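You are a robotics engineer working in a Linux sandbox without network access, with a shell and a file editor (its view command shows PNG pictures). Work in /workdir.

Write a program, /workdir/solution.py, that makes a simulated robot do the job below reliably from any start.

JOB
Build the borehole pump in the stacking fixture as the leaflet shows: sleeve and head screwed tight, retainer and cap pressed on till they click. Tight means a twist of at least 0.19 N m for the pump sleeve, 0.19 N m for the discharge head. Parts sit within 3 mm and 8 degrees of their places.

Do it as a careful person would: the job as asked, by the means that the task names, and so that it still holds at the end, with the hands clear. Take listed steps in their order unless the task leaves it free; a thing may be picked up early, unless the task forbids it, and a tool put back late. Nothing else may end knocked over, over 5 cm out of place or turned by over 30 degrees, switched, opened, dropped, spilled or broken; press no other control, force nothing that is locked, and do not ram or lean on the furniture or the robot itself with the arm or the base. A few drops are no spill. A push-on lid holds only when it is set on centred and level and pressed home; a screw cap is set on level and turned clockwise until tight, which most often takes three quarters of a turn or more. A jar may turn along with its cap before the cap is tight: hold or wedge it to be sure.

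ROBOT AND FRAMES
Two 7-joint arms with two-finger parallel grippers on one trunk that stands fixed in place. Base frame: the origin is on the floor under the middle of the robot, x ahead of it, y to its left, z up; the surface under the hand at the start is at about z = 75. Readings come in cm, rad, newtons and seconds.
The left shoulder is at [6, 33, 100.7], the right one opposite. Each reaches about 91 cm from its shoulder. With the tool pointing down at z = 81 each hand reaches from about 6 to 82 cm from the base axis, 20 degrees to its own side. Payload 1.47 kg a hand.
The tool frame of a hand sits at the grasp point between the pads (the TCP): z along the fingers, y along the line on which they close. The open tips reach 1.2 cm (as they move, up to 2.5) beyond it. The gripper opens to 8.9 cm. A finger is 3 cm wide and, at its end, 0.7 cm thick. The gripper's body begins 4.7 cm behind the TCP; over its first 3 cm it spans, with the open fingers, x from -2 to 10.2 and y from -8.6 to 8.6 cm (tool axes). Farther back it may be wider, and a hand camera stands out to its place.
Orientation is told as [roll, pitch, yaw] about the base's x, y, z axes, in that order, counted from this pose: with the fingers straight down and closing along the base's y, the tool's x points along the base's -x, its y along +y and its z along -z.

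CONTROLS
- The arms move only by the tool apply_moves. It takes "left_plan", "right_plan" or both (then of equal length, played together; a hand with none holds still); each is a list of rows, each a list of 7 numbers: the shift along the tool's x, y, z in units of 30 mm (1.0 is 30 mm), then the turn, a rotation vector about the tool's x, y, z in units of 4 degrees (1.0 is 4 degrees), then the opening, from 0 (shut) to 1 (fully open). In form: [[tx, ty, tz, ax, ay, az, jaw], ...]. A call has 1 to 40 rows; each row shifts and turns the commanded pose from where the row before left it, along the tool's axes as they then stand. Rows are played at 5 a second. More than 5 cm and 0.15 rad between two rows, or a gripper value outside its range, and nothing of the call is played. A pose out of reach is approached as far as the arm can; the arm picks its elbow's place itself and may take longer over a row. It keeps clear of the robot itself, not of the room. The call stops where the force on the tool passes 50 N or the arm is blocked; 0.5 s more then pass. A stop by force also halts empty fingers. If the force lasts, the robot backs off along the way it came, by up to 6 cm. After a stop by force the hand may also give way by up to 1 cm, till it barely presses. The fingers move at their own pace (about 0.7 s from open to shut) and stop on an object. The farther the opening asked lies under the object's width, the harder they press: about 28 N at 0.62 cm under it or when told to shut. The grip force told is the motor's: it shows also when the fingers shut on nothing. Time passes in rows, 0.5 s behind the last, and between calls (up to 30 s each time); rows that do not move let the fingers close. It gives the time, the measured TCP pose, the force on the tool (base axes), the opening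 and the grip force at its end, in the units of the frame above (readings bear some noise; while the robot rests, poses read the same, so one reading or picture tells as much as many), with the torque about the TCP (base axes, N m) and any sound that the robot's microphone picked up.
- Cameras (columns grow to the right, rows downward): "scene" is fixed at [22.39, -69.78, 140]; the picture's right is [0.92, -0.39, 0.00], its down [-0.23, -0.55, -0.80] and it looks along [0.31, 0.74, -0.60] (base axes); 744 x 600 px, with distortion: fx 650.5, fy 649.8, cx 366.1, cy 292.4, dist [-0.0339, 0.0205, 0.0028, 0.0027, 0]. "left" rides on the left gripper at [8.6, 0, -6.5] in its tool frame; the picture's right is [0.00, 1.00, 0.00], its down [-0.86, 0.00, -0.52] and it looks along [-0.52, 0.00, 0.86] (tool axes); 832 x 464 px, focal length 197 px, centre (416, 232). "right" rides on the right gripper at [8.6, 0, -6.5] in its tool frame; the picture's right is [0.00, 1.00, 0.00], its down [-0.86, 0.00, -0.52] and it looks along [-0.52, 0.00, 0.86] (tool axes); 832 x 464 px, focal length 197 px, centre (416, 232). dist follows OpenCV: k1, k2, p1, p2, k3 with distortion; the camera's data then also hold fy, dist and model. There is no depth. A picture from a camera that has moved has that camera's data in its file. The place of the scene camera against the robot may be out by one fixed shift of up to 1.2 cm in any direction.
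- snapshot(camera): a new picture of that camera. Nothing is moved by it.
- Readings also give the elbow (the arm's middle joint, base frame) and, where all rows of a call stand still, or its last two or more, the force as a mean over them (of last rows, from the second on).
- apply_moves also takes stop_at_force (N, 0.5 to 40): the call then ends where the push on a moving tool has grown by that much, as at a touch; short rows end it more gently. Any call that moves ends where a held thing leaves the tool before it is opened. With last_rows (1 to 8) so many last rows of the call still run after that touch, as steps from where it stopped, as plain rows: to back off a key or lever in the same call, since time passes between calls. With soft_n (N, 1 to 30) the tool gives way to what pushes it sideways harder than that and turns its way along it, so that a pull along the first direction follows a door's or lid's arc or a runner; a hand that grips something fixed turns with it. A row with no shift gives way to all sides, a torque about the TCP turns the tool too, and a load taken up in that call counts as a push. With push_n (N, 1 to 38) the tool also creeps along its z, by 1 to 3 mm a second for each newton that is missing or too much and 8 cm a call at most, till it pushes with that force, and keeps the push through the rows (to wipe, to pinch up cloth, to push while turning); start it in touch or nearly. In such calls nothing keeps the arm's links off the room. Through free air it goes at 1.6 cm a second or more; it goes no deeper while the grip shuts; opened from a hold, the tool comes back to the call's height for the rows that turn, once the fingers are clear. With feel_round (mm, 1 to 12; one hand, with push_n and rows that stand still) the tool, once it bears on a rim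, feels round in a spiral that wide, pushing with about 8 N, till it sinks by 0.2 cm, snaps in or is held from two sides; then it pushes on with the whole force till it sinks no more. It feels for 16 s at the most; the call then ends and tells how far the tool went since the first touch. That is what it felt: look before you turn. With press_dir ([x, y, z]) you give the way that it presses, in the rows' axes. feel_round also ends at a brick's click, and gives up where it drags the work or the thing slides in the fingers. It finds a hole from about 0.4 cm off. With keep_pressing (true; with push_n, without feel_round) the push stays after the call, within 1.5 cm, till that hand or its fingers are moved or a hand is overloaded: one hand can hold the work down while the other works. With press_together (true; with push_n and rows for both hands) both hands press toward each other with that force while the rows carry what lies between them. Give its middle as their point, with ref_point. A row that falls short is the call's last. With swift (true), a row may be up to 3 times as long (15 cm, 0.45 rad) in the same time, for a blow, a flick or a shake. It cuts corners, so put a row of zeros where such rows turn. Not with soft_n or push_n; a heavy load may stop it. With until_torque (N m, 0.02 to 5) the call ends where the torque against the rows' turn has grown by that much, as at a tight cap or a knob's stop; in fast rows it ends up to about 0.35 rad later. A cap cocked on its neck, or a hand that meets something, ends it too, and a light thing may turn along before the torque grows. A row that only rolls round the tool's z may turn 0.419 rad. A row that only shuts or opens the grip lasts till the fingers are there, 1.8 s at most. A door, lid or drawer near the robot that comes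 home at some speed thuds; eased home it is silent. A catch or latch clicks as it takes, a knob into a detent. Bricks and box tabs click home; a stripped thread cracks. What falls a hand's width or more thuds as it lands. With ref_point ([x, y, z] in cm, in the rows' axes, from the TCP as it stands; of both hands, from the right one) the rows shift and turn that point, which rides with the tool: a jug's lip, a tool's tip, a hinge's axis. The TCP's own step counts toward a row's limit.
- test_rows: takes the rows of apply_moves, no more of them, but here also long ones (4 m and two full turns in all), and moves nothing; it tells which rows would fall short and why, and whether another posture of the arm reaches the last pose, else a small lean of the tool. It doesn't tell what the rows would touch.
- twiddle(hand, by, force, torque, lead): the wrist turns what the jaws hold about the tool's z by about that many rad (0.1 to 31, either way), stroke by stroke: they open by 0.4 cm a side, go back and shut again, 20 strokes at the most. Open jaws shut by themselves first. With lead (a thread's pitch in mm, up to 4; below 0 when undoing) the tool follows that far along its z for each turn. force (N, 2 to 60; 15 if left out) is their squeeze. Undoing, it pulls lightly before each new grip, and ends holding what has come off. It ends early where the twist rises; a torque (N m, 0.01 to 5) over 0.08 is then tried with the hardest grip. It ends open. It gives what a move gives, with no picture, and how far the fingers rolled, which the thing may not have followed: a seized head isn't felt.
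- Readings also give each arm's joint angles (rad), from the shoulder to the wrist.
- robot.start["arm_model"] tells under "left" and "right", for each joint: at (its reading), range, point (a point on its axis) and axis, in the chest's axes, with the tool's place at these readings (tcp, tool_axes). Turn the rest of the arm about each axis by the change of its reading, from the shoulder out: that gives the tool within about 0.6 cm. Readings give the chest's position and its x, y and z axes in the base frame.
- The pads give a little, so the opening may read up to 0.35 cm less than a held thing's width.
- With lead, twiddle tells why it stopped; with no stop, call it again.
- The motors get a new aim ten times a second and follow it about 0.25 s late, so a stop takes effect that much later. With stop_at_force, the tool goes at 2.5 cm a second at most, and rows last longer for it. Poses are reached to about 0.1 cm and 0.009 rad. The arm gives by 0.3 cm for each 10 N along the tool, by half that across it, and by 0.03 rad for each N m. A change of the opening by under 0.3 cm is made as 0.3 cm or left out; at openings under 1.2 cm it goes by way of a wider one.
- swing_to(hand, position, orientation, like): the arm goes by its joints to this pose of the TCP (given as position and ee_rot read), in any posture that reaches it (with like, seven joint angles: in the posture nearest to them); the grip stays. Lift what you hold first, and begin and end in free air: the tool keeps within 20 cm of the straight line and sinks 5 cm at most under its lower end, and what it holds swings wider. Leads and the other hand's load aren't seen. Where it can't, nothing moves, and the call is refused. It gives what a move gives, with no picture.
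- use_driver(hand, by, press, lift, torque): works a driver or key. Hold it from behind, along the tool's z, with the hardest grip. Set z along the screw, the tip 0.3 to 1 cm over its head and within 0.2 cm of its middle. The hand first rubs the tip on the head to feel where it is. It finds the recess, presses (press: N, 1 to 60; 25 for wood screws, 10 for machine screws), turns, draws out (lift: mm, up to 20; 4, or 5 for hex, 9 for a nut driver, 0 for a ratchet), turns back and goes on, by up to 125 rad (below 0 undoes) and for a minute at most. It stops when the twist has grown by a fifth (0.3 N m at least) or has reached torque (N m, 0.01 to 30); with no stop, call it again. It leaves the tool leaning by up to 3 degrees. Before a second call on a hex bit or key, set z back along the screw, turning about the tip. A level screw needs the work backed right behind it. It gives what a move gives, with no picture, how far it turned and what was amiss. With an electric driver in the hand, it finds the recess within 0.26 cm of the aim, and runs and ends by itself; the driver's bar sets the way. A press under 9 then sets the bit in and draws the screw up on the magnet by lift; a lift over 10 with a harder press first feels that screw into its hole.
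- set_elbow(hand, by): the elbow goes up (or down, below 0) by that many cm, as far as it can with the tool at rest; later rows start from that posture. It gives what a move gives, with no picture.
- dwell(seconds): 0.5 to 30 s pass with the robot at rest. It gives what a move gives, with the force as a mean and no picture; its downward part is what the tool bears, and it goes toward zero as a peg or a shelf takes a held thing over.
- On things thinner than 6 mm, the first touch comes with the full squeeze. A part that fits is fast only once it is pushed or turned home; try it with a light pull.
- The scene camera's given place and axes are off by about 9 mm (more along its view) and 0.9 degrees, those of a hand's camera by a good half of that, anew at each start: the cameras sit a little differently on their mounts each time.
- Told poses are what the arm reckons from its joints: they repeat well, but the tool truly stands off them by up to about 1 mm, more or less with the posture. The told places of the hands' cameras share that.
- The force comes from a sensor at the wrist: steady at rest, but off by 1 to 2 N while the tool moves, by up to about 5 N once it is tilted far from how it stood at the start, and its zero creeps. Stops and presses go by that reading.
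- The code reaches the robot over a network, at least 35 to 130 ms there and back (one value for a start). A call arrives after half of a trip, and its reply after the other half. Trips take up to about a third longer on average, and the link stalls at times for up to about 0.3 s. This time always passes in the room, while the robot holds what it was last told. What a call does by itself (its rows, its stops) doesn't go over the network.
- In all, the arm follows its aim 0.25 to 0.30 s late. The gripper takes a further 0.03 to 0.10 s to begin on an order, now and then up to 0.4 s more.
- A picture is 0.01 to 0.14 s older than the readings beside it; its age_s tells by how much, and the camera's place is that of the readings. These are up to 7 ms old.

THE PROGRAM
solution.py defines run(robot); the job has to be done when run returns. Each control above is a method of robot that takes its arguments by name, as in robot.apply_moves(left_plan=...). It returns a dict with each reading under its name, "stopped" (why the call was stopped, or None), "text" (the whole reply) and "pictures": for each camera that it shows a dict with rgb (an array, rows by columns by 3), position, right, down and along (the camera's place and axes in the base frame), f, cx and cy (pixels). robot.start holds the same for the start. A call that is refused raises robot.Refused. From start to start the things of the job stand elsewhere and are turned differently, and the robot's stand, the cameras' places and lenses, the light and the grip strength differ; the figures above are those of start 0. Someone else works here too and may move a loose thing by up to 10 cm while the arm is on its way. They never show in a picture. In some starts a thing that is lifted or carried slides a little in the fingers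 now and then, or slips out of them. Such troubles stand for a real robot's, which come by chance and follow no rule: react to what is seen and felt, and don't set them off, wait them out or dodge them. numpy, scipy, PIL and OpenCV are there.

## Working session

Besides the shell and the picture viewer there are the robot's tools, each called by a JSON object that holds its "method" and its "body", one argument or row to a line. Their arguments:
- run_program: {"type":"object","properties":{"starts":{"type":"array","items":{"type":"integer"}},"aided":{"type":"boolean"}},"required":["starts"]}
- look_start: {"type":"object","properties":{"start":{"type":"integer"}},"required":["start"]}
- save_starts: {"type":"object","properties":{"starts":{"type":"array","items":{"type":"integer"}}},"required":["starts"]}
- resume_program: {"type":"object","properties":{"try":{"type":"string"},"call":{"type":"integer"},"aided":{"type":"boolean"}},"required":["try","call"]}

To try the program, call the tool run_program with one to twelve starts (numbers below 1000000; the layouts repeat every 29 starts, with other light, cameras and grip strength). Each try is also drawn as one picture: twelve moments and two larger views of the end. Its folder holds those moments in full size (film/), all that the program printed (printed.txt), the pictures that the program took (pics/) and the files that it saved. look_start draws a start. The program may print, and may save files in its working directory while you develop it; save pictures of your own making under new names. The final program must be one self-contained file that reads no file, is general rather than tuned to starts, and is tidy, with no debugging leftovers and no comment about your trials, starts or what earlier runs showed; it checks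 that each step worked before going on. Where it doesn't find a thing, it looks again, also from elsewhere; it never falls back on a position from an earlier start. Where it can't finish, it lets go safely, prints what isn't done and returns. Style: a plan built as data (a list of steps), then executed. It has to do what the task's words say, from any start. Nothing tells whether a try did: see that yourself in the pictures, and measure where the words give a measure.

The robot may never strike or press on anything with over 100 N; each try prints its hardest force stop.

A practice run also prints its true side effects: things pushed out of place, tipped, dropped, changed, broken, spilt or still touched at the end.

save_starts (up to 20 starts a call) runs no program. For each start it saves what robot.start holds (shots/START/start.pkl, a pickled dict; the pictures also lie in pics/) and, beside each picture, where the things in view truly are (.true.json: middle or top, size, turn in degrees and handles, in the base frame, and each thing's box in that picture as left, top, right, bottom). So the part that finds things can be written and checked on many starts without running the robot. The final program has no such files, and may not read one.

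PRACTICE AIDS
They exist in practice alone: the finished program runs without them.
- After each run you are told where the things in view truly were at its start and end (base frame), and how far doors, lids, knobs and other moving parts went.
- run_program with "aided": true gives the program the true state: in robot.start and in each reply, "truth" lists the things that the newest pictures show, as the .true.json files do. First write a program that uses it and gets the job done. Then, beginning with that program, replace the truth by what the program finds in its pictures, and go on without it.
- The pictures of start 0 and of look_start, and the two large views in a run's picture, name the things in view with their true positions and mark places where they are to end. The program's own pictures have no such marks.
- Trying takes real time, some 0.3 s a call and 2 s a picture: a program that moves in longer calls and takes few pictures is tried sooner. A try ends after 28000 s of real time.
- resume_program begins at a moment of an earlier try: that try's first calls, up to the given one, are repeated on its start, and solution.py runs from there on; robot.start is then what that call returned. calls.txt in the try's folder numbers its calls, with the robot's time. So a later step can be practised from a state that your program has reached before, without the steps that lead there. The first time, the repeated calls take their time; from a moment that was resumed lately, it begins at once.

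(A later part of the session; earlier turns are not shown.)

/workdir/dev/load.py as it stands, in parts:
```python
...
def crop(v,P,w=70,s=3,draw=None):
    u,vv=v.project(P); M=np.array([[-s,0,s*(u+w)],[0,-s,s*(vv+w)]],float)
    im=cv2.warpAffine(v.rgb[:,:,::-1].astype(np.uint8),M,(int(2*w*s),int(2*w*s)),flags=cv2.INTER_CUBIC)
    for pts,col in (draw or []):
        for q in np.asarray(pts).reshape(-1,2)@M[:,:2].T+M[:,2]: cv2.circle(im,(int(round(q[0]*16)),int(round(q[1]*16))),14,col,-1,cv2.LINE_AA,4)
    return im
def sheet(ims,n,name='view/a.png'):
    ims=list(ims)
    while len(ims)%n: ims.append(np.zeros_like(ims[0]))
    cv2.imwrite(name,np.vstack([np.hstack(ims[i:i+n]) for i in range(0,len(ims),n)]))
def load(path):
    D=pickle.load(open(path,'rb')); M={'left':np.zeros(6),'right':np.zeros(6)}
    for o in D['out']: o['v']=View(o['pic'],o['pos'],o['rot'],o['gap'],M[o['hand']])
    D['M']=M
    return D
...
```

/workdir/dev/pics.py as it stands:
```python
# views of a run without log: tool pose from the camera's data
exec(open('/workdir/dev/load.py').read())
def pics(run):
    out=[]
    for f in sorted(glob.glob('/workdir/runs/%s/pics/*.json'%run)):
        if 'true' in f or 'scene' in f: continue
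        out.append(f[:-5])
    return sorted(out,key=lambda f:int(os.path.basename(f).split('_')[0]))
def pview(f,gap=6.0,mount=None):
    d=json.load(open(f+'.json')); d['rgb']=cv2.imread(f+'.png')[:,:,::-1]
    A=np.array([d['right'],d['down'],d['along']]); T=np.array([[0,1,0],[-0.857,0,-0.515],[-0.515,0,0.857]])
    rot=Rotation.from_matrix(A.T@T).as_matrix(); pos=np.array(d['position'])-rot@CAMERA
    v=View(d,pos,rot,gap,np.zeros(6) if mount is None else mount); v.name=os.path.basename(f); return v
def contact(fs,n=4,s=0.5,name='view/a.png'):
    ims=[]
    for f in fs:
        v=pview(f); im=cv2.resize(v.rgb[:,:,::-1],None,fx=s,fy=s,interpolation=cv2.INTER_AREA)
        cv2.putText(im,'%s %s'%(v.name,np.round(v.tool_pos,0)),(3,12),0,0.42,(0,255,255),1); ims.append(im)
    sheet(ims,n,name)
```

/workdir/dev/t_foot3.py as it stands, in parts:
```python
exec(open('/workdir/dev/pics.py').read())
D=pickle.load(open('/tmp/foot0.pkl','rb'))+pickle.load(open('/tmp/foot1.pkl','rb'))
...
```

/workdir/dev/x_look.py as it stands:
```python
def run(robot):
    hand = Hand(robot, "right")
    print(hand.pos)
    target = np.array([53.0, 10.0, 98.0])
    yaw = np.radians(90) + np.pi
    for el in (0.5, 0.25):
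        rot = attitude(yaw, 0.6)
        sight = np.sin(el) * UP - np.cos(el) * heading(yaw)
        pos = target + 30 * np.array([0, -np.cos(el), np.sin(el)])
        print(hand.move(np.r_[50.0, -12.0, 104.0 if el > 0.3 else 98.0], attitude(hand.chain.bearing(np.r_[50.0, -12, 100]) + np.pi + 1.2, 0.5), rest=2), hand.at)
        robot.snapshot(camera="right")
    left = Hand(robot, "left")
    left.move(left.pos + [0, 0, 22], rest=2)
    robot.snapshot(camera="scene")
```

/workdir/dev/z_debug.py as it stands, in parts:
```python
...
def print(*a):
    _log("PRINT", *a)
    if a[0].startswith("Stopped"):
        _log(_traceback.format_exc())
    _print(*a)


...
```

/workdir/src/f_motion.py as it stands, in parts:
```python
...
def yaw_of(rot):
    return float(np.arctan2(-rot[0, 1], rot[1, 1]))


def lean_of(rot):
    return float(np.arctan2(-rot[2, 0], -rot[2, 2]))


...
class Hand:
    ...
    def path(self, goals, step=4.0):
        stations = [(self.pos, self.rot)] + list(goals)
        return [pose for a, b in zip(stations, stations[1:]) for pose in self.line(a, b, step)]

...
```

{"method": "run_program", "body": {
  "starts": [160,166,167,168,169,170,171,172,173,174]
}}

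```text
start 160: the program ran to its end; ended at 1046 s after 439 calls; force stops 0; side effects: none; picture: runs/037_start160/film.png
truly, at the start (base frame, cm): intake housing middle [43.0, 33.7, 77.8], turned 140.0 degrees; pump shaft middle [39.9, 19.2, 82.5], turned -103.0 degrees; stage impeller middle [32.3, 21.6, 76.2], turned 175.0 degrees; stage diffuser middle [25.7, 5.0, 76.2], turned 180.0 degrees; stage impeller middle [24.8, 41.8, 76.2], turned 97.0 degrees; stage diffuser middle [27.9, -26.7, 76.2], turned -9.0 degrees; stage impeller middle [27.0, 11.9, 76.2], turned 174.0 degrees; stage diffuser middle [24.0, -17.8, 76.2], turned 71.0 degrees; stage impeller middle [33.5, 8.3, 76.2], turned 59.0 degrees; stage diffuser middle [44.4, -12.3, 76.2], turned 158.0 degrees; top bearing middle [28.5, 28.5, 75.8], turned 175.0 degrees; valve poppet middle [21.7, -30.3, 76.8], turned -165.0 degrees; pump sleeve middle [28.8, -6.8, 77.7], turned -115.0 degrees; discharge head middle [29.7, -37.0, 77.5], turned 64.0 degrees; valve retainer middle [42.2, -24.3, 75.9], turned 142.0 degrees; outlet cap middle [50.5, -38.7, 75.6], turned -65.0 degrees
truly, at the end (base frame, cm): intake housing middle [43.0, 0.0, 78.8], turned 91.0 degrees; valve poppet middle [43.0, 0.1, 96.5], turned -40.0 degrees; pump sleeve middle [43.0, 0.0, 87.3], turned -77.0 degrees; discharge head middle [43.0, 0.0, 95.0], turned -14.0 degrees; valve retainer middle [43.0, 0.0, 97.8], turned 170.0 degrees; outlet cap middle [43.0, 0.0, 98.4], turned -20.0 degrees; shaft block middle [39.9, 19.2, 76.2], turned -103.0 degrees
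Setback: the left hand was stopped on its way: it fell short.
Setback: the fingers met something on their way down to the impeller.
Setback: the head has been moved.
The pump is built.

start 166: the program ran to its end; ended at 963 s after 429 calls; force stops 0; side effects: none; picture: runs/037_start166/film.png
truly, at the start (base frame, cm): intake housing middle [32.6, -3.2, 77.8], turned 65.0 degrees; pump shaft middle [56.5, 21.4, 82.5], turned -93.0 degrees; stage impeller middle [46.2, 21.7, 76.2], turned -125.0 degrees; stage diffuser middle [43.9, -33.1, 76.2], turned -51.0 degrees; stage impeller middle [46.7, 30.6, 76.2], turned -148.0 degrees; stage diffuser middle [42.9, -22.8, 76.2], turned 89.0 degrees; stage impeller middle [30.5, 19.5, 76.2], turned -176.0 degrees; stage diffuser middle [28.7, 6.2, 76.2], turned -146.0 degrees; stage impeller middle [53.0, 45.6, 76.2], turned 48.0 degrees; stage diffuser middle [46.5, -14.7, 76.2], turned -88.0 degrees; top bearing middle [35.0, 38.7, 75.8], turned -79.0 degrees; valve poppet middle [35.5, -23.6, 76.8], turned 1.0 degrees; pump sleeve middle [45.3, -2.6, 77.7], turned 57.0 degrees; discharge head middle [64.3, -21.2, 77.5], turned -96.0 degrees; valve retainer middle [57.9, -14.0, 75.9], turned -177.0 degrees; outlet cap middle [28.1, -12.5, 75.6], turned 10.0 degrees
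truly, at the end (base frame, cm): intake housing middle [48.0, 10.0, 78.8], turned 90.0 degrees; valve poppet middle [48.0, 10.0, 96.5], turned 29.0 degrees; pump sleeve middle [48.0, 10.0, 87.3], turned -120.0 degrees; discharge head middle [48.0, 10.0, 95.0], turned -59.0 degrees; valve retainer middle [48.0, 10.0, 97.8], turned -161.0 degrees; outlet cap middle [48.0, 10.0, 98.4], turned 36.0 degrees
Setback: the sleeve is not where it was seen.
The pump is built.

start 167: the program ran to its end; ended at 895 s after 397 calls; force stops 0; side effects: none; picture: runs/037_start167/film.png
truly, at the start (base frame, cm): intake housing middle [61.7, 33.2, 77.8], turned 63.0 degrees; pump shaft middle [42.7, 21.7, 82.5], turned -108.0 degrees; stage impeller middle [27.3, 31.1, 76.2], turned -70.0 degrees; stage diffuser middle [51.3, -11.2, 76.2], turned 89.0 degrees; stage impeller middle [33.3, 9.3, 76.2], turned 142.0 degrees; stage diffuser middle [37.0, -3.5, 76.2], turned -169.0 degrees; stage impeller middle [35.1, 32.9, 76.2], turned 75.0 degrees; stage diffuser middle [42.2, -13.9, 76.2], turned -99.0 degrees; stage impeller middle [25.1, -0.6, 76.2], turned -31.0 degrees; stage diffuser middle [56.0, -27.6, 76.2], turned -15.0 degrees; top bearing middle [47.7, 12.2, 75.8], turned 71.0 degrees; valve poppet middle [65.4, -30.5, 76.8], turned -5.0 degrees; pump sleeve middle [61.7, -39.1, 77.7], turned -152.0 degrees; discharge head middle [38.9, -31.0, 77.5], turned -1.0 degrees; valve retainer middle [39.9, -38.1, 75.9], turned 78.0 degrees; outlet cap middle [28.8, -22.1, 75.6], turned 18.0 degrees
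truly, at the end (base frame, cm): intake housing middle [48.0, 0.0, 78.8], turned 31.0 degrees; valve poppet middle [48.1, 0.1, 96.5], turned 38.0 degrees; pump sleeve middle [48.0, 0.0, 87.3], turned 39.0 degrees; discharge head middle [48.0, 0.0, 95.0], turned 49.0 degrees; valve retainer middle [48.0, 0.0, 97.8], turned 137.0 degrees; outlet cap middle [48.0, 0.0, 98.4], turned 49.0 degrees; shaft block middle [42.7, 21.6, 76.2], turned -108.0 degrees
The pump is built.

start 168: the program ran to its end; ended at 1022 s after 436 calls; force stops 0; side effects: none; picture: runs/037_start168/film.png
truly, at the start (base frame, cm): intake housing middle [48.2, 15.9, 77.8], turned -31.0 degrees; pump shaft middle [58.6, 15.7, 82.5], turned -80.0 degrees; stage impeller middle [44.3, 33.6, 76.2], turned -133.0 degrees; stage diffuser middle [37.3, 11.9, 76.2], turned -84.0 degrees; stage impeller middle [60.5, 24.0, 76.2], turned 135.0 degrees; stage diffuser middle [34.2, -30.2, 76.2], turned -146.0 degrees; stage impeller middle [63.0, 6.5, 76.2], turned -79.0 degrees; stage diffuser middle [33.4, -10.9, 76.2], turned 178.0 degrees; stage impeller middle [36.6, 33.9, 76.2], turned 160.0 degrees; stage diffuser middle [50.0, -36.8, 76.2], turned -157.0 degrees; top bearing middle [51.4, 24.3, 75.8], turned 88.0 degrees; valve poppet middle [41.3, -3.4, 76.8], turned 85.0 degrees; pump sleeve middle [47.5, -13.7, 77.7], turned 150.0 degrees; discharge head middle [42.2, -25.5, 77.5], turned 173.0 degrees; valve retainer middle [42.9, 4.2, 75.9], turned 180.0 degrees; outlet cap middle [68.5, -32.4, 75.6], turned -158.0 degrees
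truly, at the end (base frame, cm): intake housing middle [53.0, 0.0, 78.8], turned -29.0 degrees; pump shaft middle [53.0, 0.0, 85.9], turned -90.0 degrees; stage diffuser middle [53.0, -0.1, 82.8], turned -82.0 degrees; stage diffuser middle [53.0, 0.1, 90.0], turned 142.0 degrees; stage diffuser middle [53.0, 0.1, 87.6], turned 164.0 degrees; stage diffuser middle [53.0, 0.0, 85.2], turned 174.0 degrees; top bearing middle [53.0, 0.0, 92.0], turned 74.0 degrees; valve poppet middle [53.0, 0.0, 96.5], turned 67.0 degrees; pump sleeve middle [53.0, 0.0, 87.3], turned 162.0 degrees; discharge head middle [53.0, 0.0, 95.0], turned -159.0 degrees; outlet cap middle [53.0, 0.0, 98.4], turned -142.0 degrees
Setback: the impeller has been moved.
The pump is built.

start 169: the program ran to its end; ended at 883 s after 387 calls; force stops 0; side effects: none; picture: runs/037_start169/film.png
truly, at the start (base frame, cm): intake housing middle [36.0, 17.2, 77.8], turned -149.0 degrees; pump shaft middle [59.5, 6.6, 82.5], turned -90.0 degrees; stage impeller middle [34.9, 1.1, 76.2], turned 3.0 degrees; stage diffuser middle [54.3, -28.9, 76.2], turned -7.0 degrees; stage impeller middle [41.5, 6.0, 76.2], turned 176.0 degrees; stage diffuser middle [63.5, -50.1, 76.2], turned 33.0 degrees; stage impeller middle [40.5, 30.4, 76.2], turned 42.0 degrees; stage diffuser middle [35.8, -10.7, 76.2], turned -44.0 degrees; stage impeller middle [50.5, 23.6, 76.2], turned 86.0 degrees; stage diffuser middle [61.5, -16.9, 76.2], turned 173.0 degrees; top bearing middle [51.0, 12.5, 75.8], turned -70.0 degrees; valve poppet middle [62.2, -39.8, 76.8], turned -110.0 degrees; pump sleeve middle [75.6, -37.1, 77.7], turned -76.0 degrees; discharge head middle [38.4, -31.4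, 77.5], turned -86.0 degrees; valve retainer middle [39.5, -51.6, 75.9], turned 58.0 degrees; outlet cap middle [53.4, -17.8, 75.6], turned -107.0 degrees
truly, at the end (base frame, cm): intake housing middle [53.0, -5.0, 78.8], turned -148.0 degrees; pump shaft middle [53.0, -5.0, 85.9], turned -102.0 degrees; stage diffuser middle [53.0, -5.0, 85.2], turned 7.0 degrees; stage impeller middle [53.0, -5.0, 90.0], turned 138.0 degrees; stage diffuser middle [53.1, -5.0, 87.6], turned 81.0 degrees; stage diffuser middle [52.9, -5.0, 82.8], turned -42.0 degrees; stage diffuser middle [53.0, -5.0, 90.0], turned -170.0 degrees; top bearing middle [53.0, -5.0, 92.0], turned -83.0 degrees; pump sleeve middle [53.0, -5.0, 87.3], turned 148.0 degrees; discharge head middle [53.0, -5.0, 95.0], turned -57.0 degrees; valve retainer middle [53.0, -5.0, 97.8], turned 118.0 degrees; outlet cap middle [53.0, -5.0, 98.4], turned -92.0 degrees
Setback: the fingers met something on their way down to the diffuser.
The pump is built.

start 170: the program ran to its end; ended at 1052 s after 441 calls; force stops 0; side effects: none; picture: runs/037_start170/film.png
truly, at the start (base frame, cm): intake housing middle [30.6, 23.1, 77.8], turned 118.0 degrees; pump shaft middle [44.9, 30.3, 82.5], turned -74.0 degrees; stage impeller middle [44.5, 38.6, 76.2], turned -32.0 degrees; stage diffuser middle [27.6, -29.8, 76.2], turned 52.0 degrees; stage impeller middle [23.7, 32.4, 76.2], turned -17.0 degrees; stage diffuser middle [32.6, 0.9, 76.2], turned -16.0 degrees; stage impeller middle [30.2, 43.4, 76.2], turned 159.0 degrees; stage diffuser middle [24.2, 7.8, 76.2], turned -161.0 degrees; stage impeller middle [30.3, 33.7, 76.2], turned -87.0 degrees; stage diffuser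 middle [33.6, 12.1, 76.2], turned 49.0 degrees; top bearing middle [54.4, 43.7, 75.8], turned 12.0 degrees; valve poppet middle [50.0, -16.7, 76.8], turned -168.0 degrees; pump sleeve middle [42.7, -30.8, 77.7], turned -46.0 degrees; discharge head middle [42.1, -5.6, 77.5], turned 76.0 degrees; valve retainer middle [41.9, -16.1, 75.9], turned -163.0 degrees; outlet cap middle [31.2, -10.0, 75.6], turned -134.0 degrees
truly, at the end (base frame, cm): intake housing middle [43.0, 10.0, 78.8], turned 91.0 degrees; pump sleeve middle [43.0, 10.0, 87.3], turned 179.0 degrees; discharge head middle [43.0, 10.0, 95.0], turned 90.0 degrees; valve retainer middle [43.0, 10.0, 97.8], turned -147.0 degrees; outlet cap middle [43.0, 10.0, 98.4], turned -133.0 degrees; shaft block middle [44.9, 30.2, 76.2], turned -74.0 degrees
Setback: the fingers met something on their way down to the diffuser.
Setback: the diffuser has been moved.
Setback: the fingers met something on their way down to the sleeve.
The pump is built.

start 171: the program ran to its end; ended at 858 s after 378 calls; force stops 0; side effects: none; picture: runs/037_start171/film.png
truly, at the start (base frame, cm): intake housing middle [58.3, 40.0, 77.8], turned -68.0 degrees; pump shaft middle [68.4, 11.8, 82.5], turned -65.0 degrees; stage impeller middle [43.0, -1.9, 76.2], turned -103.0 degrees; stage diffuser middle [37.0, 18.5, 76.2], turned -173.0 degrees; stage impeller middle [44.9, 36.7, 76.2], turned 93.0 degrees; stage diffuser middle [63.9, -40.2, 76.2], turned 171.0 degrees; stage impeller middle [68.1, -3.7, 76.2], turned -158.0 degrees; stage diffuser middle [43.1, -45.6, 76.2], turned -95.0 degrees; stage impeller middle [59.4, 20.2, 76.2], turned 104.0 degrees; stage diffuser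 middle [43.9, -28.6, 76.2], turned 83.0 degrees; top bearing middle [48.7, 8.2, 75.8], turned 166.0 degrees; valve poppet middle [42.1, -9.6, 76.8], turned -164.0 degrees; pump sleeve middle [42.1, -19.2, 77.7], turned 0.0 degrees; discharge head middle [55.5, -20.9, 77.5], turned -115.0 degrees; valve retainer middle [56.4, -13.1, 75.9], turned 140.0 degrees; outlet cap middle [63.7, -22.6, 75.6], turned -23.0 degrees
truly, at the end (base frame, cm): intake housing middle [58.0, 0.0, 78.8], turned -88.0 degrees; pump shaft middle [58.0, 0.0, 85.9], turned -85.0 degrees; stage diffuser middle [58.1, 0.1, 82.8], turned 159.0 degrees; stage diffuser middle [57.9, 0.1, 90.0], turned -155.0 degrees; stage diffuser middle [57.9, 0.0, 85.2], turned -47.0 degrees; stage diffuser middle [58.0, 0.0, 87.6], turned 115.0 degrees; top bearing middle [58.0, 0.1, 92.0], turned 154.0 degrees; valve poppet middle [58.0, 0.0, 96.5], turned -163.0 degrees; pump sleeve middle [58.0, 0.0, 87.3], turned -25.0 degrees; discharge head middle [58.0, 0.0, 95.0], turned -105.0 degrees; valve retainer middle [58.0, 0.0, 97.8], turned 154.0 degrees; outlet cap middle [58.0, 0.0, 98.4], turned -8.0 degrees
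Setback: the diffuser needs a second look.
The pump is built.

start 172: the program ran to its end; ended at 969 s after 415 calls; force stops 0; side effects: none; picture: runs/037_start172/film.png
truly, at the start (base frame, cm): intake housing middle [72.5, 38.0, 77.8], turned 87.0 degrees; pump shaft middle [70.6, 27.5, 82.5], turned -87.0 degrees; stage impeller middle [61.6, 21.1, 76.2], turned 40.0 degrees; stage diffuser middle [52.1, -7.9, 76.2], turned -179.0 degrees; stage impeller middle [59.9, 31.8, 76.2], turned 138.0 degrees; stage diffuser middle [46.7, 9.5, 76.2], turned -106.0 degrees; stage impeller middle [48.0, 18.5, 76.2], turned -98.0 degrees; stage diffuser middle [50.7, 30.0, 76.2], turned 70.0 degrees; stage impeller middle [54.5, 8.9, 76.2], turned -114.0 degrees; stage diffuser middle [45.1, -0.1, 76.2], turned -138.0 degrees; top bearing middle [71.2, 51.8, 75.8], turned 127.0 degrees; valve poppet middle [54.0, -0.3, 76.8], turned -32.0 degrees; pump sleeve middle [68.4, -11.2, 77.7], turned 121.0 degrees; discharge head middle [64.7, -30.2, 77.5], turned 180.0 degrees; valve retainer middle [73.7, -23.6, 75.9], turned 2.0 degrees; outlet cap middle [47.2, -14.9, 75.6], turned -154.0 degrees
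truly, at the end (base frame, cm): intake housing middle [63.0, 10.0, 78.8], turned 90.0 degrees; valve poppet middle [63.0, 9.9, 96.5], turned -16.0 degrees; pump sleeve middle [63.0, 10.0, 87.3], turned -70.0 degrees; discharge head middle [63.0, 10.0, 95.0], turned -117.0 degrees; valve retainer middle [63.0, 10.0, 97.8], turned 42.0 degrees; outlet cap middle [63.0, 10.0, 98.4], turned -123.0 degrees; shaft block middle [70.6, 27.5, 76.2], turned -87.0 degrees
The pump is built.

start 173: the program ran to its end; ended at 893 s after 399 calls; force stops 0; side effects: none; picture: runs/037_start173/film.png
truly, at the start (base frame, cm): intake housing middle [43.1, 10.1, 77.8], turned -125.0 degrees; pump shaft middle [56.4, 17.3, 82.5], turned -104.0 degrees; stage impeller middle [52.7, 27.0, 76.2], turned -98.0 degrees; stage diffuser middle [36.1, -15.5, 76.2], turned 55.0 degrees; stage impeller middle [33.9, 7.6, 76.2], turned -114.0 degrees; stage diffuser middle [33.3, -37.3, 76.2], turned 145.0 degrees; stage impeller middle [33.2, 27.0, 76.2], turned -32.0 degrees; stage diffuser middle [44.4, -9.6, 76.2], turned 120.0 degrees; stage impeller middle [63.4, 33.6, 76.2], turned -45.0 degrees; stage diffuser middle [51.4, -42.7, 76.2], turned 17.0 degrees; top bearing middle [32.7, 16.1, 75.8], turned 65.0 degrees; valve poppet middle [43.1, -36.4, 76.8], turned 118.0 degrees; pump sleeve middle [57.7, -24.0, 77.7], turned -98.0 degrees; discharge head middle [47.7, -20.4, 77.5], turned -100.0 degrees; valve retainer middle [50.3, -31.7, 75.9], turned -71.0 degrees; outlet cap middle [32.4, -24.5, 75.6], turned 93.0 degrees
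truly, at the end (base frame, cm): intake housing middle [53.0, 0.0, 78.8], turned -149.0 degrees; valve poppet middle [53.0, 0.0, 96.5], turned 148.0 degrees; pump sleeve middle [53.0, 0.0, 87.3], turned -125.0 degrees; discharge head middle [53.0, 0.0, 95.0], turned -92.0 degrees; valve retainer middle [53.0, 0.0, 97.8], turned -42.0 degrees; outlet cap middle [53.0, 0.0, 98.4], turned 116.0 degrees
Setback: the housing has been moved.
Setback: the diffuser slipped out of the fingers.
The pump is built.

start 174: the program ran to its end; ended at 865 s after 371 calls; force stops 0; side effects: none; picture: runs/037_start174/film.png
truly, at the start (base frame, cm): intake housing middle [46.4, 23.5, 77.8], turned 50.0 degrees; pump shaft middle [56.1, 29.0, 82.5], turned -69.0 degrees; stage impeller middle [34.5, 18.3, 76.2], turned -118.0 degrees; stage diffuser middle [61.5, 3.9, 76.2], turned -112.0 degrees; stage impeller middle [48.6, 42.1, 76.2], turned -40.0 degrees; stage diffuser middle [39.2, 8.6, 76.2], turned 151.0 degrees; stage impeller middle [35.3, 27.2, 76.2], turned 56.0 degrees; stage diffuser middle [32.0, -23.6, 76.2], turned 154.0 degrees; stage impeller middle [38.3, 39.9, 76.2], turned 140.0 degrees; stage diffuser middle [40.5, -1.8, 76.2], turned -76.0 degrees; top bearing middle [60.5, 19.0, 75.8], turned 55.0 degrees; valve poppet middle [57.4, -8.6, 76.8], turned 36.0 degrees; pump sleeve middle [74.0, -23.1, 77.7], turned -69.0 degrees; discharge head middle [41.6, -20.3, 77.5], turned -53.0 degrees; valve retainer middle [50.3, -12.7, 75.9], turned -90.0 degrees; outlet cap middle [50.9, -24.4, 75.6], turned 150.0 degrees
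truly, at the end (base frame, cm): intake housing middle [53.0, 10.1, 78.8], turned 31.0 degrees; pump shaft middle [53.0, 10.1, 85.9], turned -89.0 degrees; stage diffuser middle [53.0, 10.1, 90.0], turned -38.0 degrees; stage diffuser middle [53.0, 10.0, 82.8], turned 166.0 degrees; stage impeller middle [53.0, 10.1, 90.0], turned 28.0 degrees; stage diffuser middle [53.1, 10.1, 87.6], turned -70.0 degrees; stage diffuser middle [53.1, 10.1, 85.2], turned -137.0 degrees; top bearing middle [53.0, 10.1, 92.0], turned 4.0 degrees; valve poppet middle [53.0, 10.1, 96.5], turned 51.0 degrees; pump sleeve middle [53.0, 10.1, 87.3], turned 154.0 degrees; discharge head middle [53.0, 10.1, 95.0], turned -34.0 degrees; valve retainer middle [53.0, 10.1, 97.8], turned -77.0 degrees; outlet cap middle [53.0, 10.1, 98.4], turned -180.0 degrees; shaft block middle [56.0, 28.9, 76.2], turned -69.0 degrees
The pump is built.
```

```bash
cd /workdir; python3 - <<'EOF'
exec(open('/workdir/dev/pics.py').read())
ims=[]
for s in [160]+list(range(166,175)):
    f=sorted(glob.glob('runs/037_start%d/film/*.png'%s))[-1]
    im=cv2.imread(f); im=cv2.resize(im,(372,300),interpolation=cv2.INTER_AREA); cv2.putText(im,str(s),(4,18),0,0.6,(0,255,255),2); ims.append(im)
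sheet(ims,4,'view/end037.png')
# close-ups of the seated poppet: the picture taken steeply from above before the retainer is fetched
FX={160:(43,0),166:(48,10),167:(48,0),168:(53,0),169:(53,-5),170:(43,10),171:(58,0),172:(63,10),173:(53,0),174:(53,10)}
ims=[]
for s,xy in FX.items():
    best=None
    for f in pics('037_start%d'%s)[-16:]:
        d=json.load(open(f+'.json')); P=np.array([*xy,98.2]); r=P-np.array(d['position'])
        if np.linalg.norm(r)<20 and abs(lean_of(pview(f).tool_rot)+0.2)<0.03 and -r[2]/np.linalg.norm(r)>0.93: best=f
    v=pview(best); im=crop(v,np.array([*xy,98.0]),50,3); cv2.putText(im,str(s),(4,18),0,0.6,(0,255,255),2); ims.append(im)
sheet(ims,5,'view/pop037.png')
EOF
```

```text
(no output)
```

View /workdir/view/end037.png

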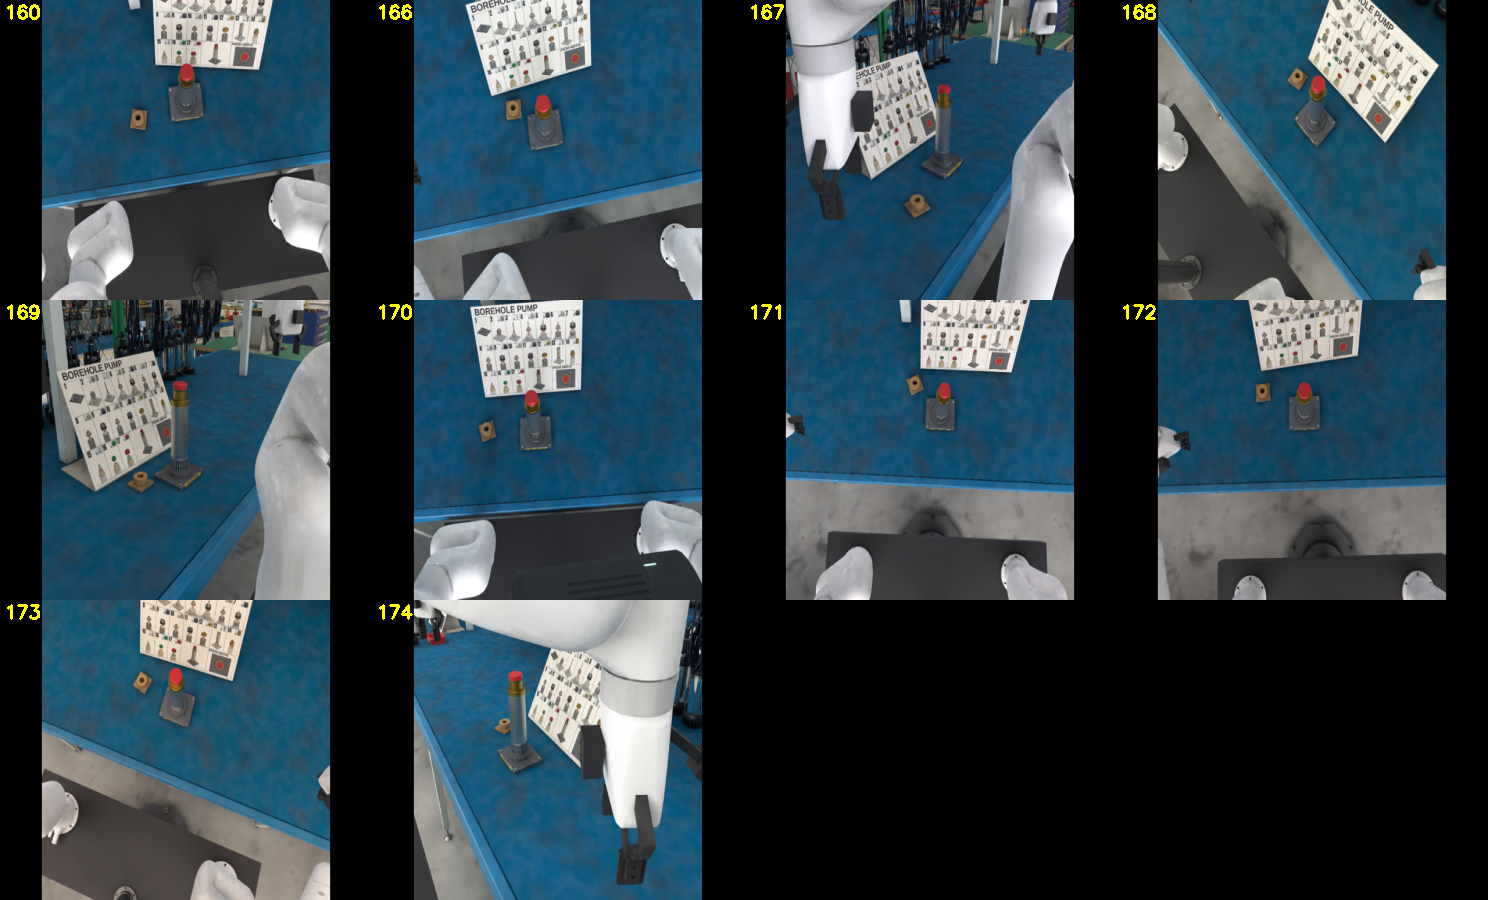

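View /workdir/view/pop037.png

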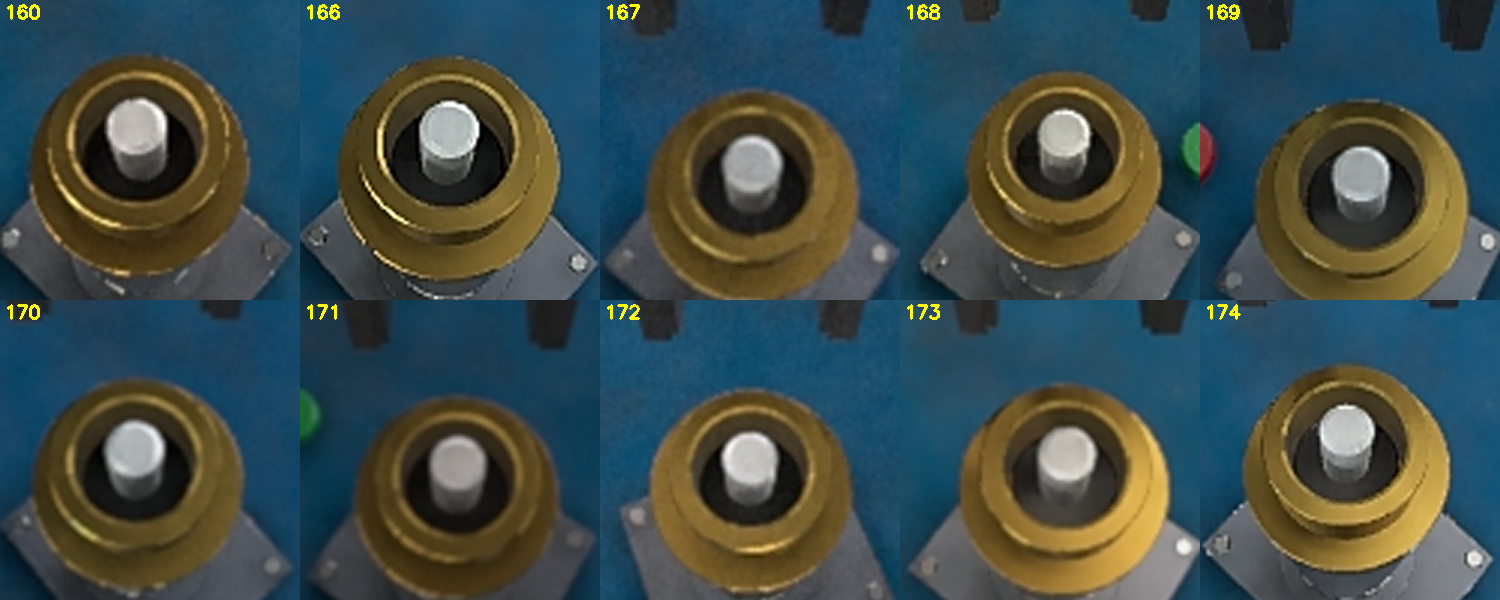

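```bash
cd /workdir; grep -h -B3 -A4 "met something" runs/0[23]*/log.txt | cut -c1-230 | head -70; python3 - <<'EOF'
exec(open('/workdir/dev/pics.py').read())
for s in (169,170,160):
    fs=pics('037_start%d'%s); V=[pview(f) for f in fs]; print(s)
    for i in range(10,len(V)-1):
        a,b,p=V[i],V[i+1],V[i-1]
        low=a.tool_pos[2]<86.5 and a.tool_pos[2]>82.5 or 90<a.tool_pos[2]<93
        if low and np.linalg.norm((p.tool_pos-a.tool_pos)[:2])>1.5 and not (np.linalg.norm((b.tool_pos-a.tool_pos)[:2])<1.3 and b.tool_pos[2]<a.tool_pos[2]-1):
            print('  ',a.name,a.tool_pos.round(1),round(np.degrees(yaw_of(a.tool_rot))),round(lean_of(a.tool_rot),2),'->',b.name,b.tool_pos.round(1),round(np.degrees(yaw_of(b.tool_rot))),round(lean_of(b.tool_rot),2))
EOF
```

```text
[143 291s] search ['retainer'] -> []
[143 291s]     fit diffuser r7 sup 0.86 at [43.88, -26.37, 75.0] d [0.0, 0.0, 0.0] tilt [0.0, 0.0]
[145 296s]   <apply_moves> stopped in row 14 (right hand): touch F [0.7, 0.2, 0.7] T [0.0, 0.11, 0.07]
[147 298s] PRINT Trying again: the fingers met something on their way down to the diffuser
[147 298s] choose right diffuser [33.6, -23.9, 75.0] tilt 0 yaw 0 spin 270 lean -0.60 lower 0.0
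[149 300s]     fit diffuser r3 sup 0.09 at [49.88, -16.75, 75.0] d [0.01, 0.25, 0.0] tilt [0.0, 0.0]
[149 300s] forget diffuser [49.9, -17.0, 75.0] tilt 0 yaw 0 dropped False
[149 300s] search ['diffuser'] -> [('diffuser', [33.6, -23.9]), ('diffuser', [43.9, -26.4])]
--
[99 200s] choose left impeller [33.4, 8.2, 75.0] tilt 0 yaw 0 spin 180 lean -0.60 lower 0.0
[101 205s]     fit impeller r7 sup 0.97 at [33.36, 8.32, 75.0] d [0.0, 0.08, 0.0] tilt [0.0, 0.0]
[103 208s]   <apply_moves> stopped in row 7 (left hand): the arm was blocked (arm near the robot's body) F [-0.2, 0.2, 0.2] T [0.02, -0.03, -0.02]
[105 210s] PRINT Setback: the fingers met something on their way down to the impeller.
[105 210s] choose left impeller [33.4, 8.3, 75.0] tilt 0 yaw 0 spin 90 lean -0.60 lower 0.0
[107 215s]     fit impeller r7 sup 0.98 at [33.37, 8.36, 75.0] d [0.01, 0.04, 0.0] tilt [0.0, 0.0]
[110 220s]     fit impeller r4 sup 0.87 at [33.36, 8.41, 75.0] d [-0.01, 0.05, 0.0] tilt [0.0, 0.0]
[110 220s]     bore_angle 28.3
169
   033_left [52.1 -6.  83. ] 58 0.01 -> 036_left [53.5 -4.2 84.8] -136 0.31
   036_left [53.5 -4.2 84.8] -136 0.31 -> 039_left [41.7 14.1 83.3] 152 0.45
   039_left [41.7 14.1 83.3] 152 0.45 -> 041_left [35.7 17.4 84.2] 150 0.0
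   051_left [49.8 -3.1 82.9] 149 0.0 -> 058_left [52.8 -4.9 80.9] 149 0.0
   113_right [ 53.5 -28.2  84.3] 150 -0.6 -> 120_right [ 34.7 -10.5  84.1] -180 -0.6
   302_right [ 52.  -31.   92.7] 180 0.01 -> 305_right [ 38.4 -31.3  84.3] -150 0.01
   305_right [ 38.4 -31.3  84.3] -150 0.01 -> 312_right [ 52.  -30.9  92. ] -177 0.01
170
   031_left [42.4  8.6 83. ] 65 0.0 -> 034_left [43.7 10.7 84.8] -129 0.3
   034_left [43.7 10.7 84.8] -129 0.3 -> 040_right [36.8 20.7 83.3] 160 0.45
   040_right [36.8 20.7 83.3] 160 0.45 -> 042_right [30.4 23.  84.1] -120 -0.0
   052_right [39.9  8.  82.9] -148 0.0 -> 060_right [42.9  9.8 81. ] -148 -0.01
   265_right [ 28.2 -30.5  84.1] -60 -0.52 -> 272_right [ 27.9 -29.3  84.2] 75 -0.52
   342_right [25.6  1.7 92.2] -120 -0.0 -> 345_right [41.8 -5.8 84.3] -150 -0.01
   345_right [41.8 -5.8 84.3] -150 -0.01 -> 351_right [25.4  1.7 92.3] -155 -0.99
   351_right [25.4  1.7 92.3] -155 -0.99 -> 358_right [25.6  1.4 92.2] -80 -0.99
160
   033_left [42.6 -1.2 83.2] 56 0.0 -> 036_left [44.1  0.7 84.8] -138 0.3
   036_left [44.1  0.7 84.8] -138 0.3 -> 039_left [30.7 -3.7 84.6] 65 -0.78
   055_left [49.3 37.  83.4] -150 0.46 -> 058_left [43.2 33.6 84.2] -180 0.0
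   067_left [41.2  2.5 83. ] 131 0.0 -> 074_left [43.2 -0.2 81. ] 131 0.0
   118_left [43.6 34.4 83. ] 137 -0.6 -> 125_left [43.3 33.4 85.3] -146 -0.6
   311_right [ 32.2 -16.4  84.6] -75 -0.26 -> 318_left [ 32.1 -16.1  83.9] 112 -0.0
   332_left [54.4 23.9 92.4] 165 -0.02 -> 335_left [ 34.5 -24.6  84.4] 120 -0.02
   335_left [ 34.5 -24.6  84.4] 120 -0.02 -> 342_left [54.1 24.  92.3] 149 -0.99
   420_left [25.4 11.5 84.4] -149 -0.52 -> 428_right [25.7 11.9 84. ] -108 0.0
```

```bash
cd /workdir; python3 - <<'EOF'
exec(open('/workdir/dev/pics.py').read())
fs=['runs/037_start169/pics/113_right','runs/037_start169/pics/120_right','runs/037_start170/pics/265_right','runs/037_start170/pics/272_right','runs/037_start170/pics/351_right','runs/037_start170/pics/358_right','runs/037_start160/pics/118_left','runs/037_start160/pics/125_left']
contact(fs,2,0.75)
for s in (169,170,160):
    L=open('runs/037_start%d/calls.txt'%s).read().split('\n'); snaps=[i for i,l in enumerate(L) if 'snapshot' in l]
    P=[os.path.basename(f) for f in pics('037_start%d'%s) if not os.path.basename(f).startswith('000')]
    for n in {169:['113_right'],170:['265_right','351_right'],160:['118_left']}[s]:
        i=snaps[P.index(n)]; print(s,n,[' '.join(l.split()[:2]) for l in L[i:i+8]])
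EOF
```

```text
169 113_right ['91 181.7', '92 182.6', '93 185.7', '94 186.7', '95 187.8', '96 190.9', '97 190.9', '98 192.0']
170 265_right ['226 460.3', '227 461.4', '228 464.8', '229 465.9', '230 467.0', '231 477.1', '232 479.4', '233 479.6']
170 351_right ['307 633.2', '308 634.4', '309 636.5', '310 637.6', '311 638.7', '312 644.2', '313 644.4', '314 645.6']
160 118_left ['96 198.5', '97 200.5', '98 202.9', '99 204.1', '100 205.4', '101 210.7', '102 210.8', '103 211.9']
```

View /workdir/view/a.png

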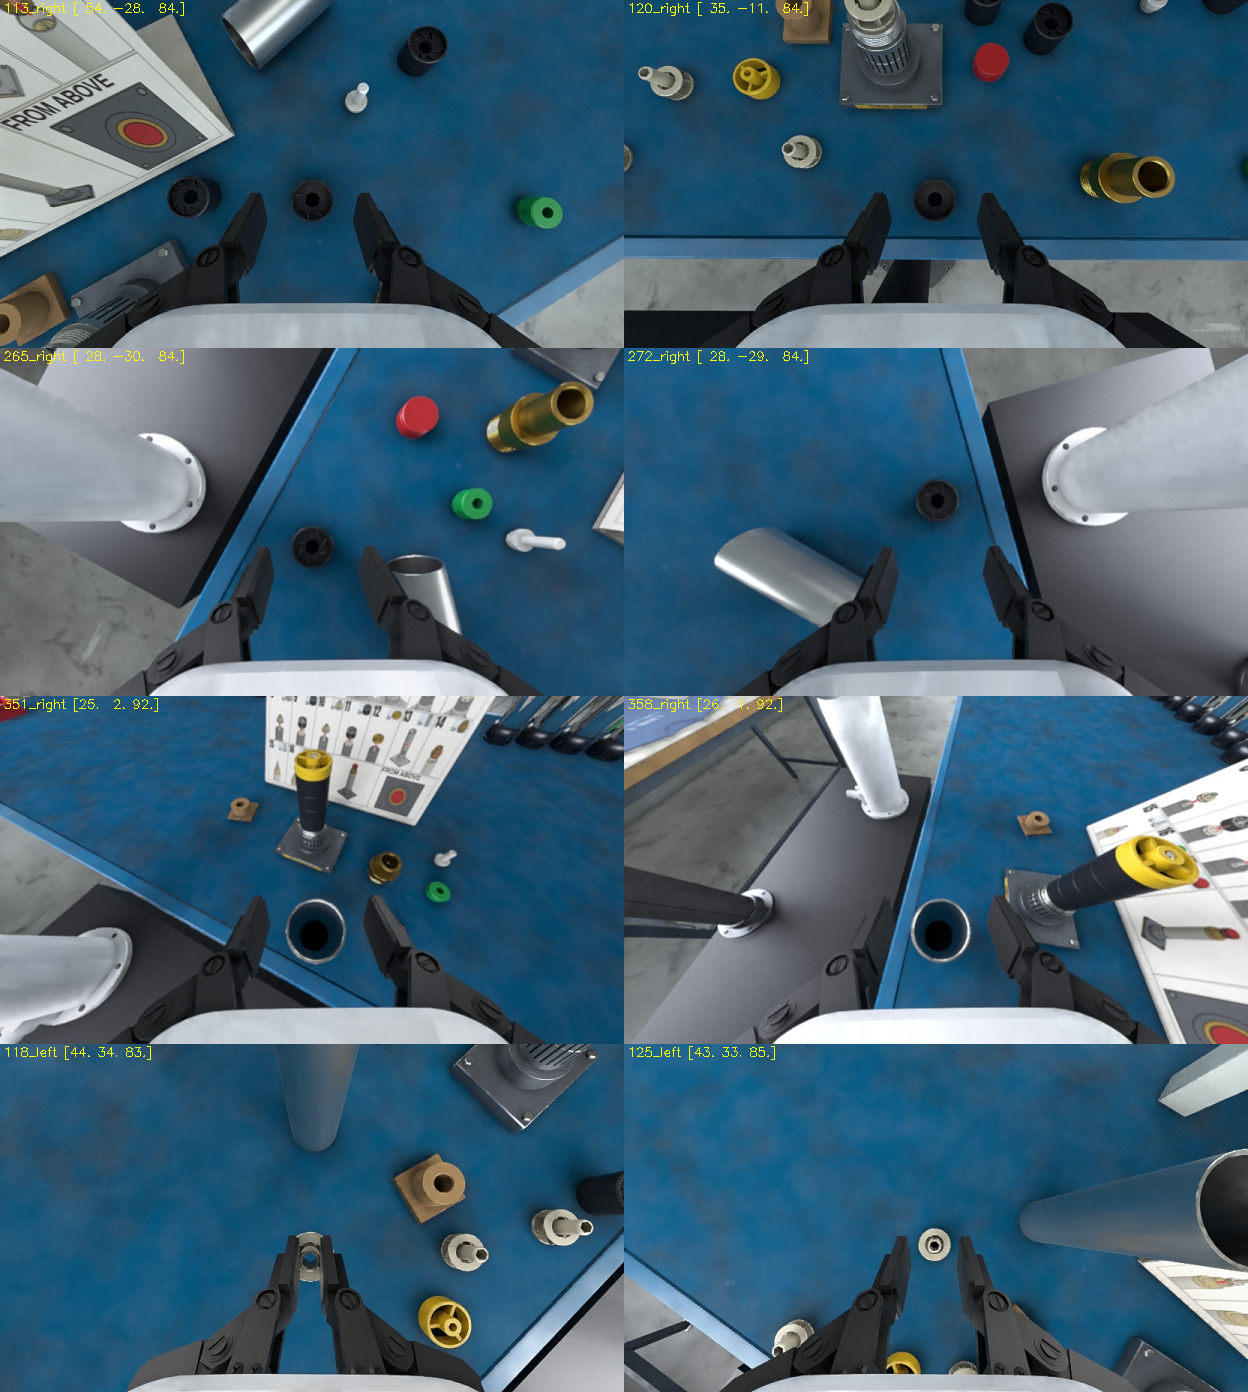

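```bash
cd /workdir; cmp solution.py /tmp/final_v4.py && echo same
```

```text
same
```

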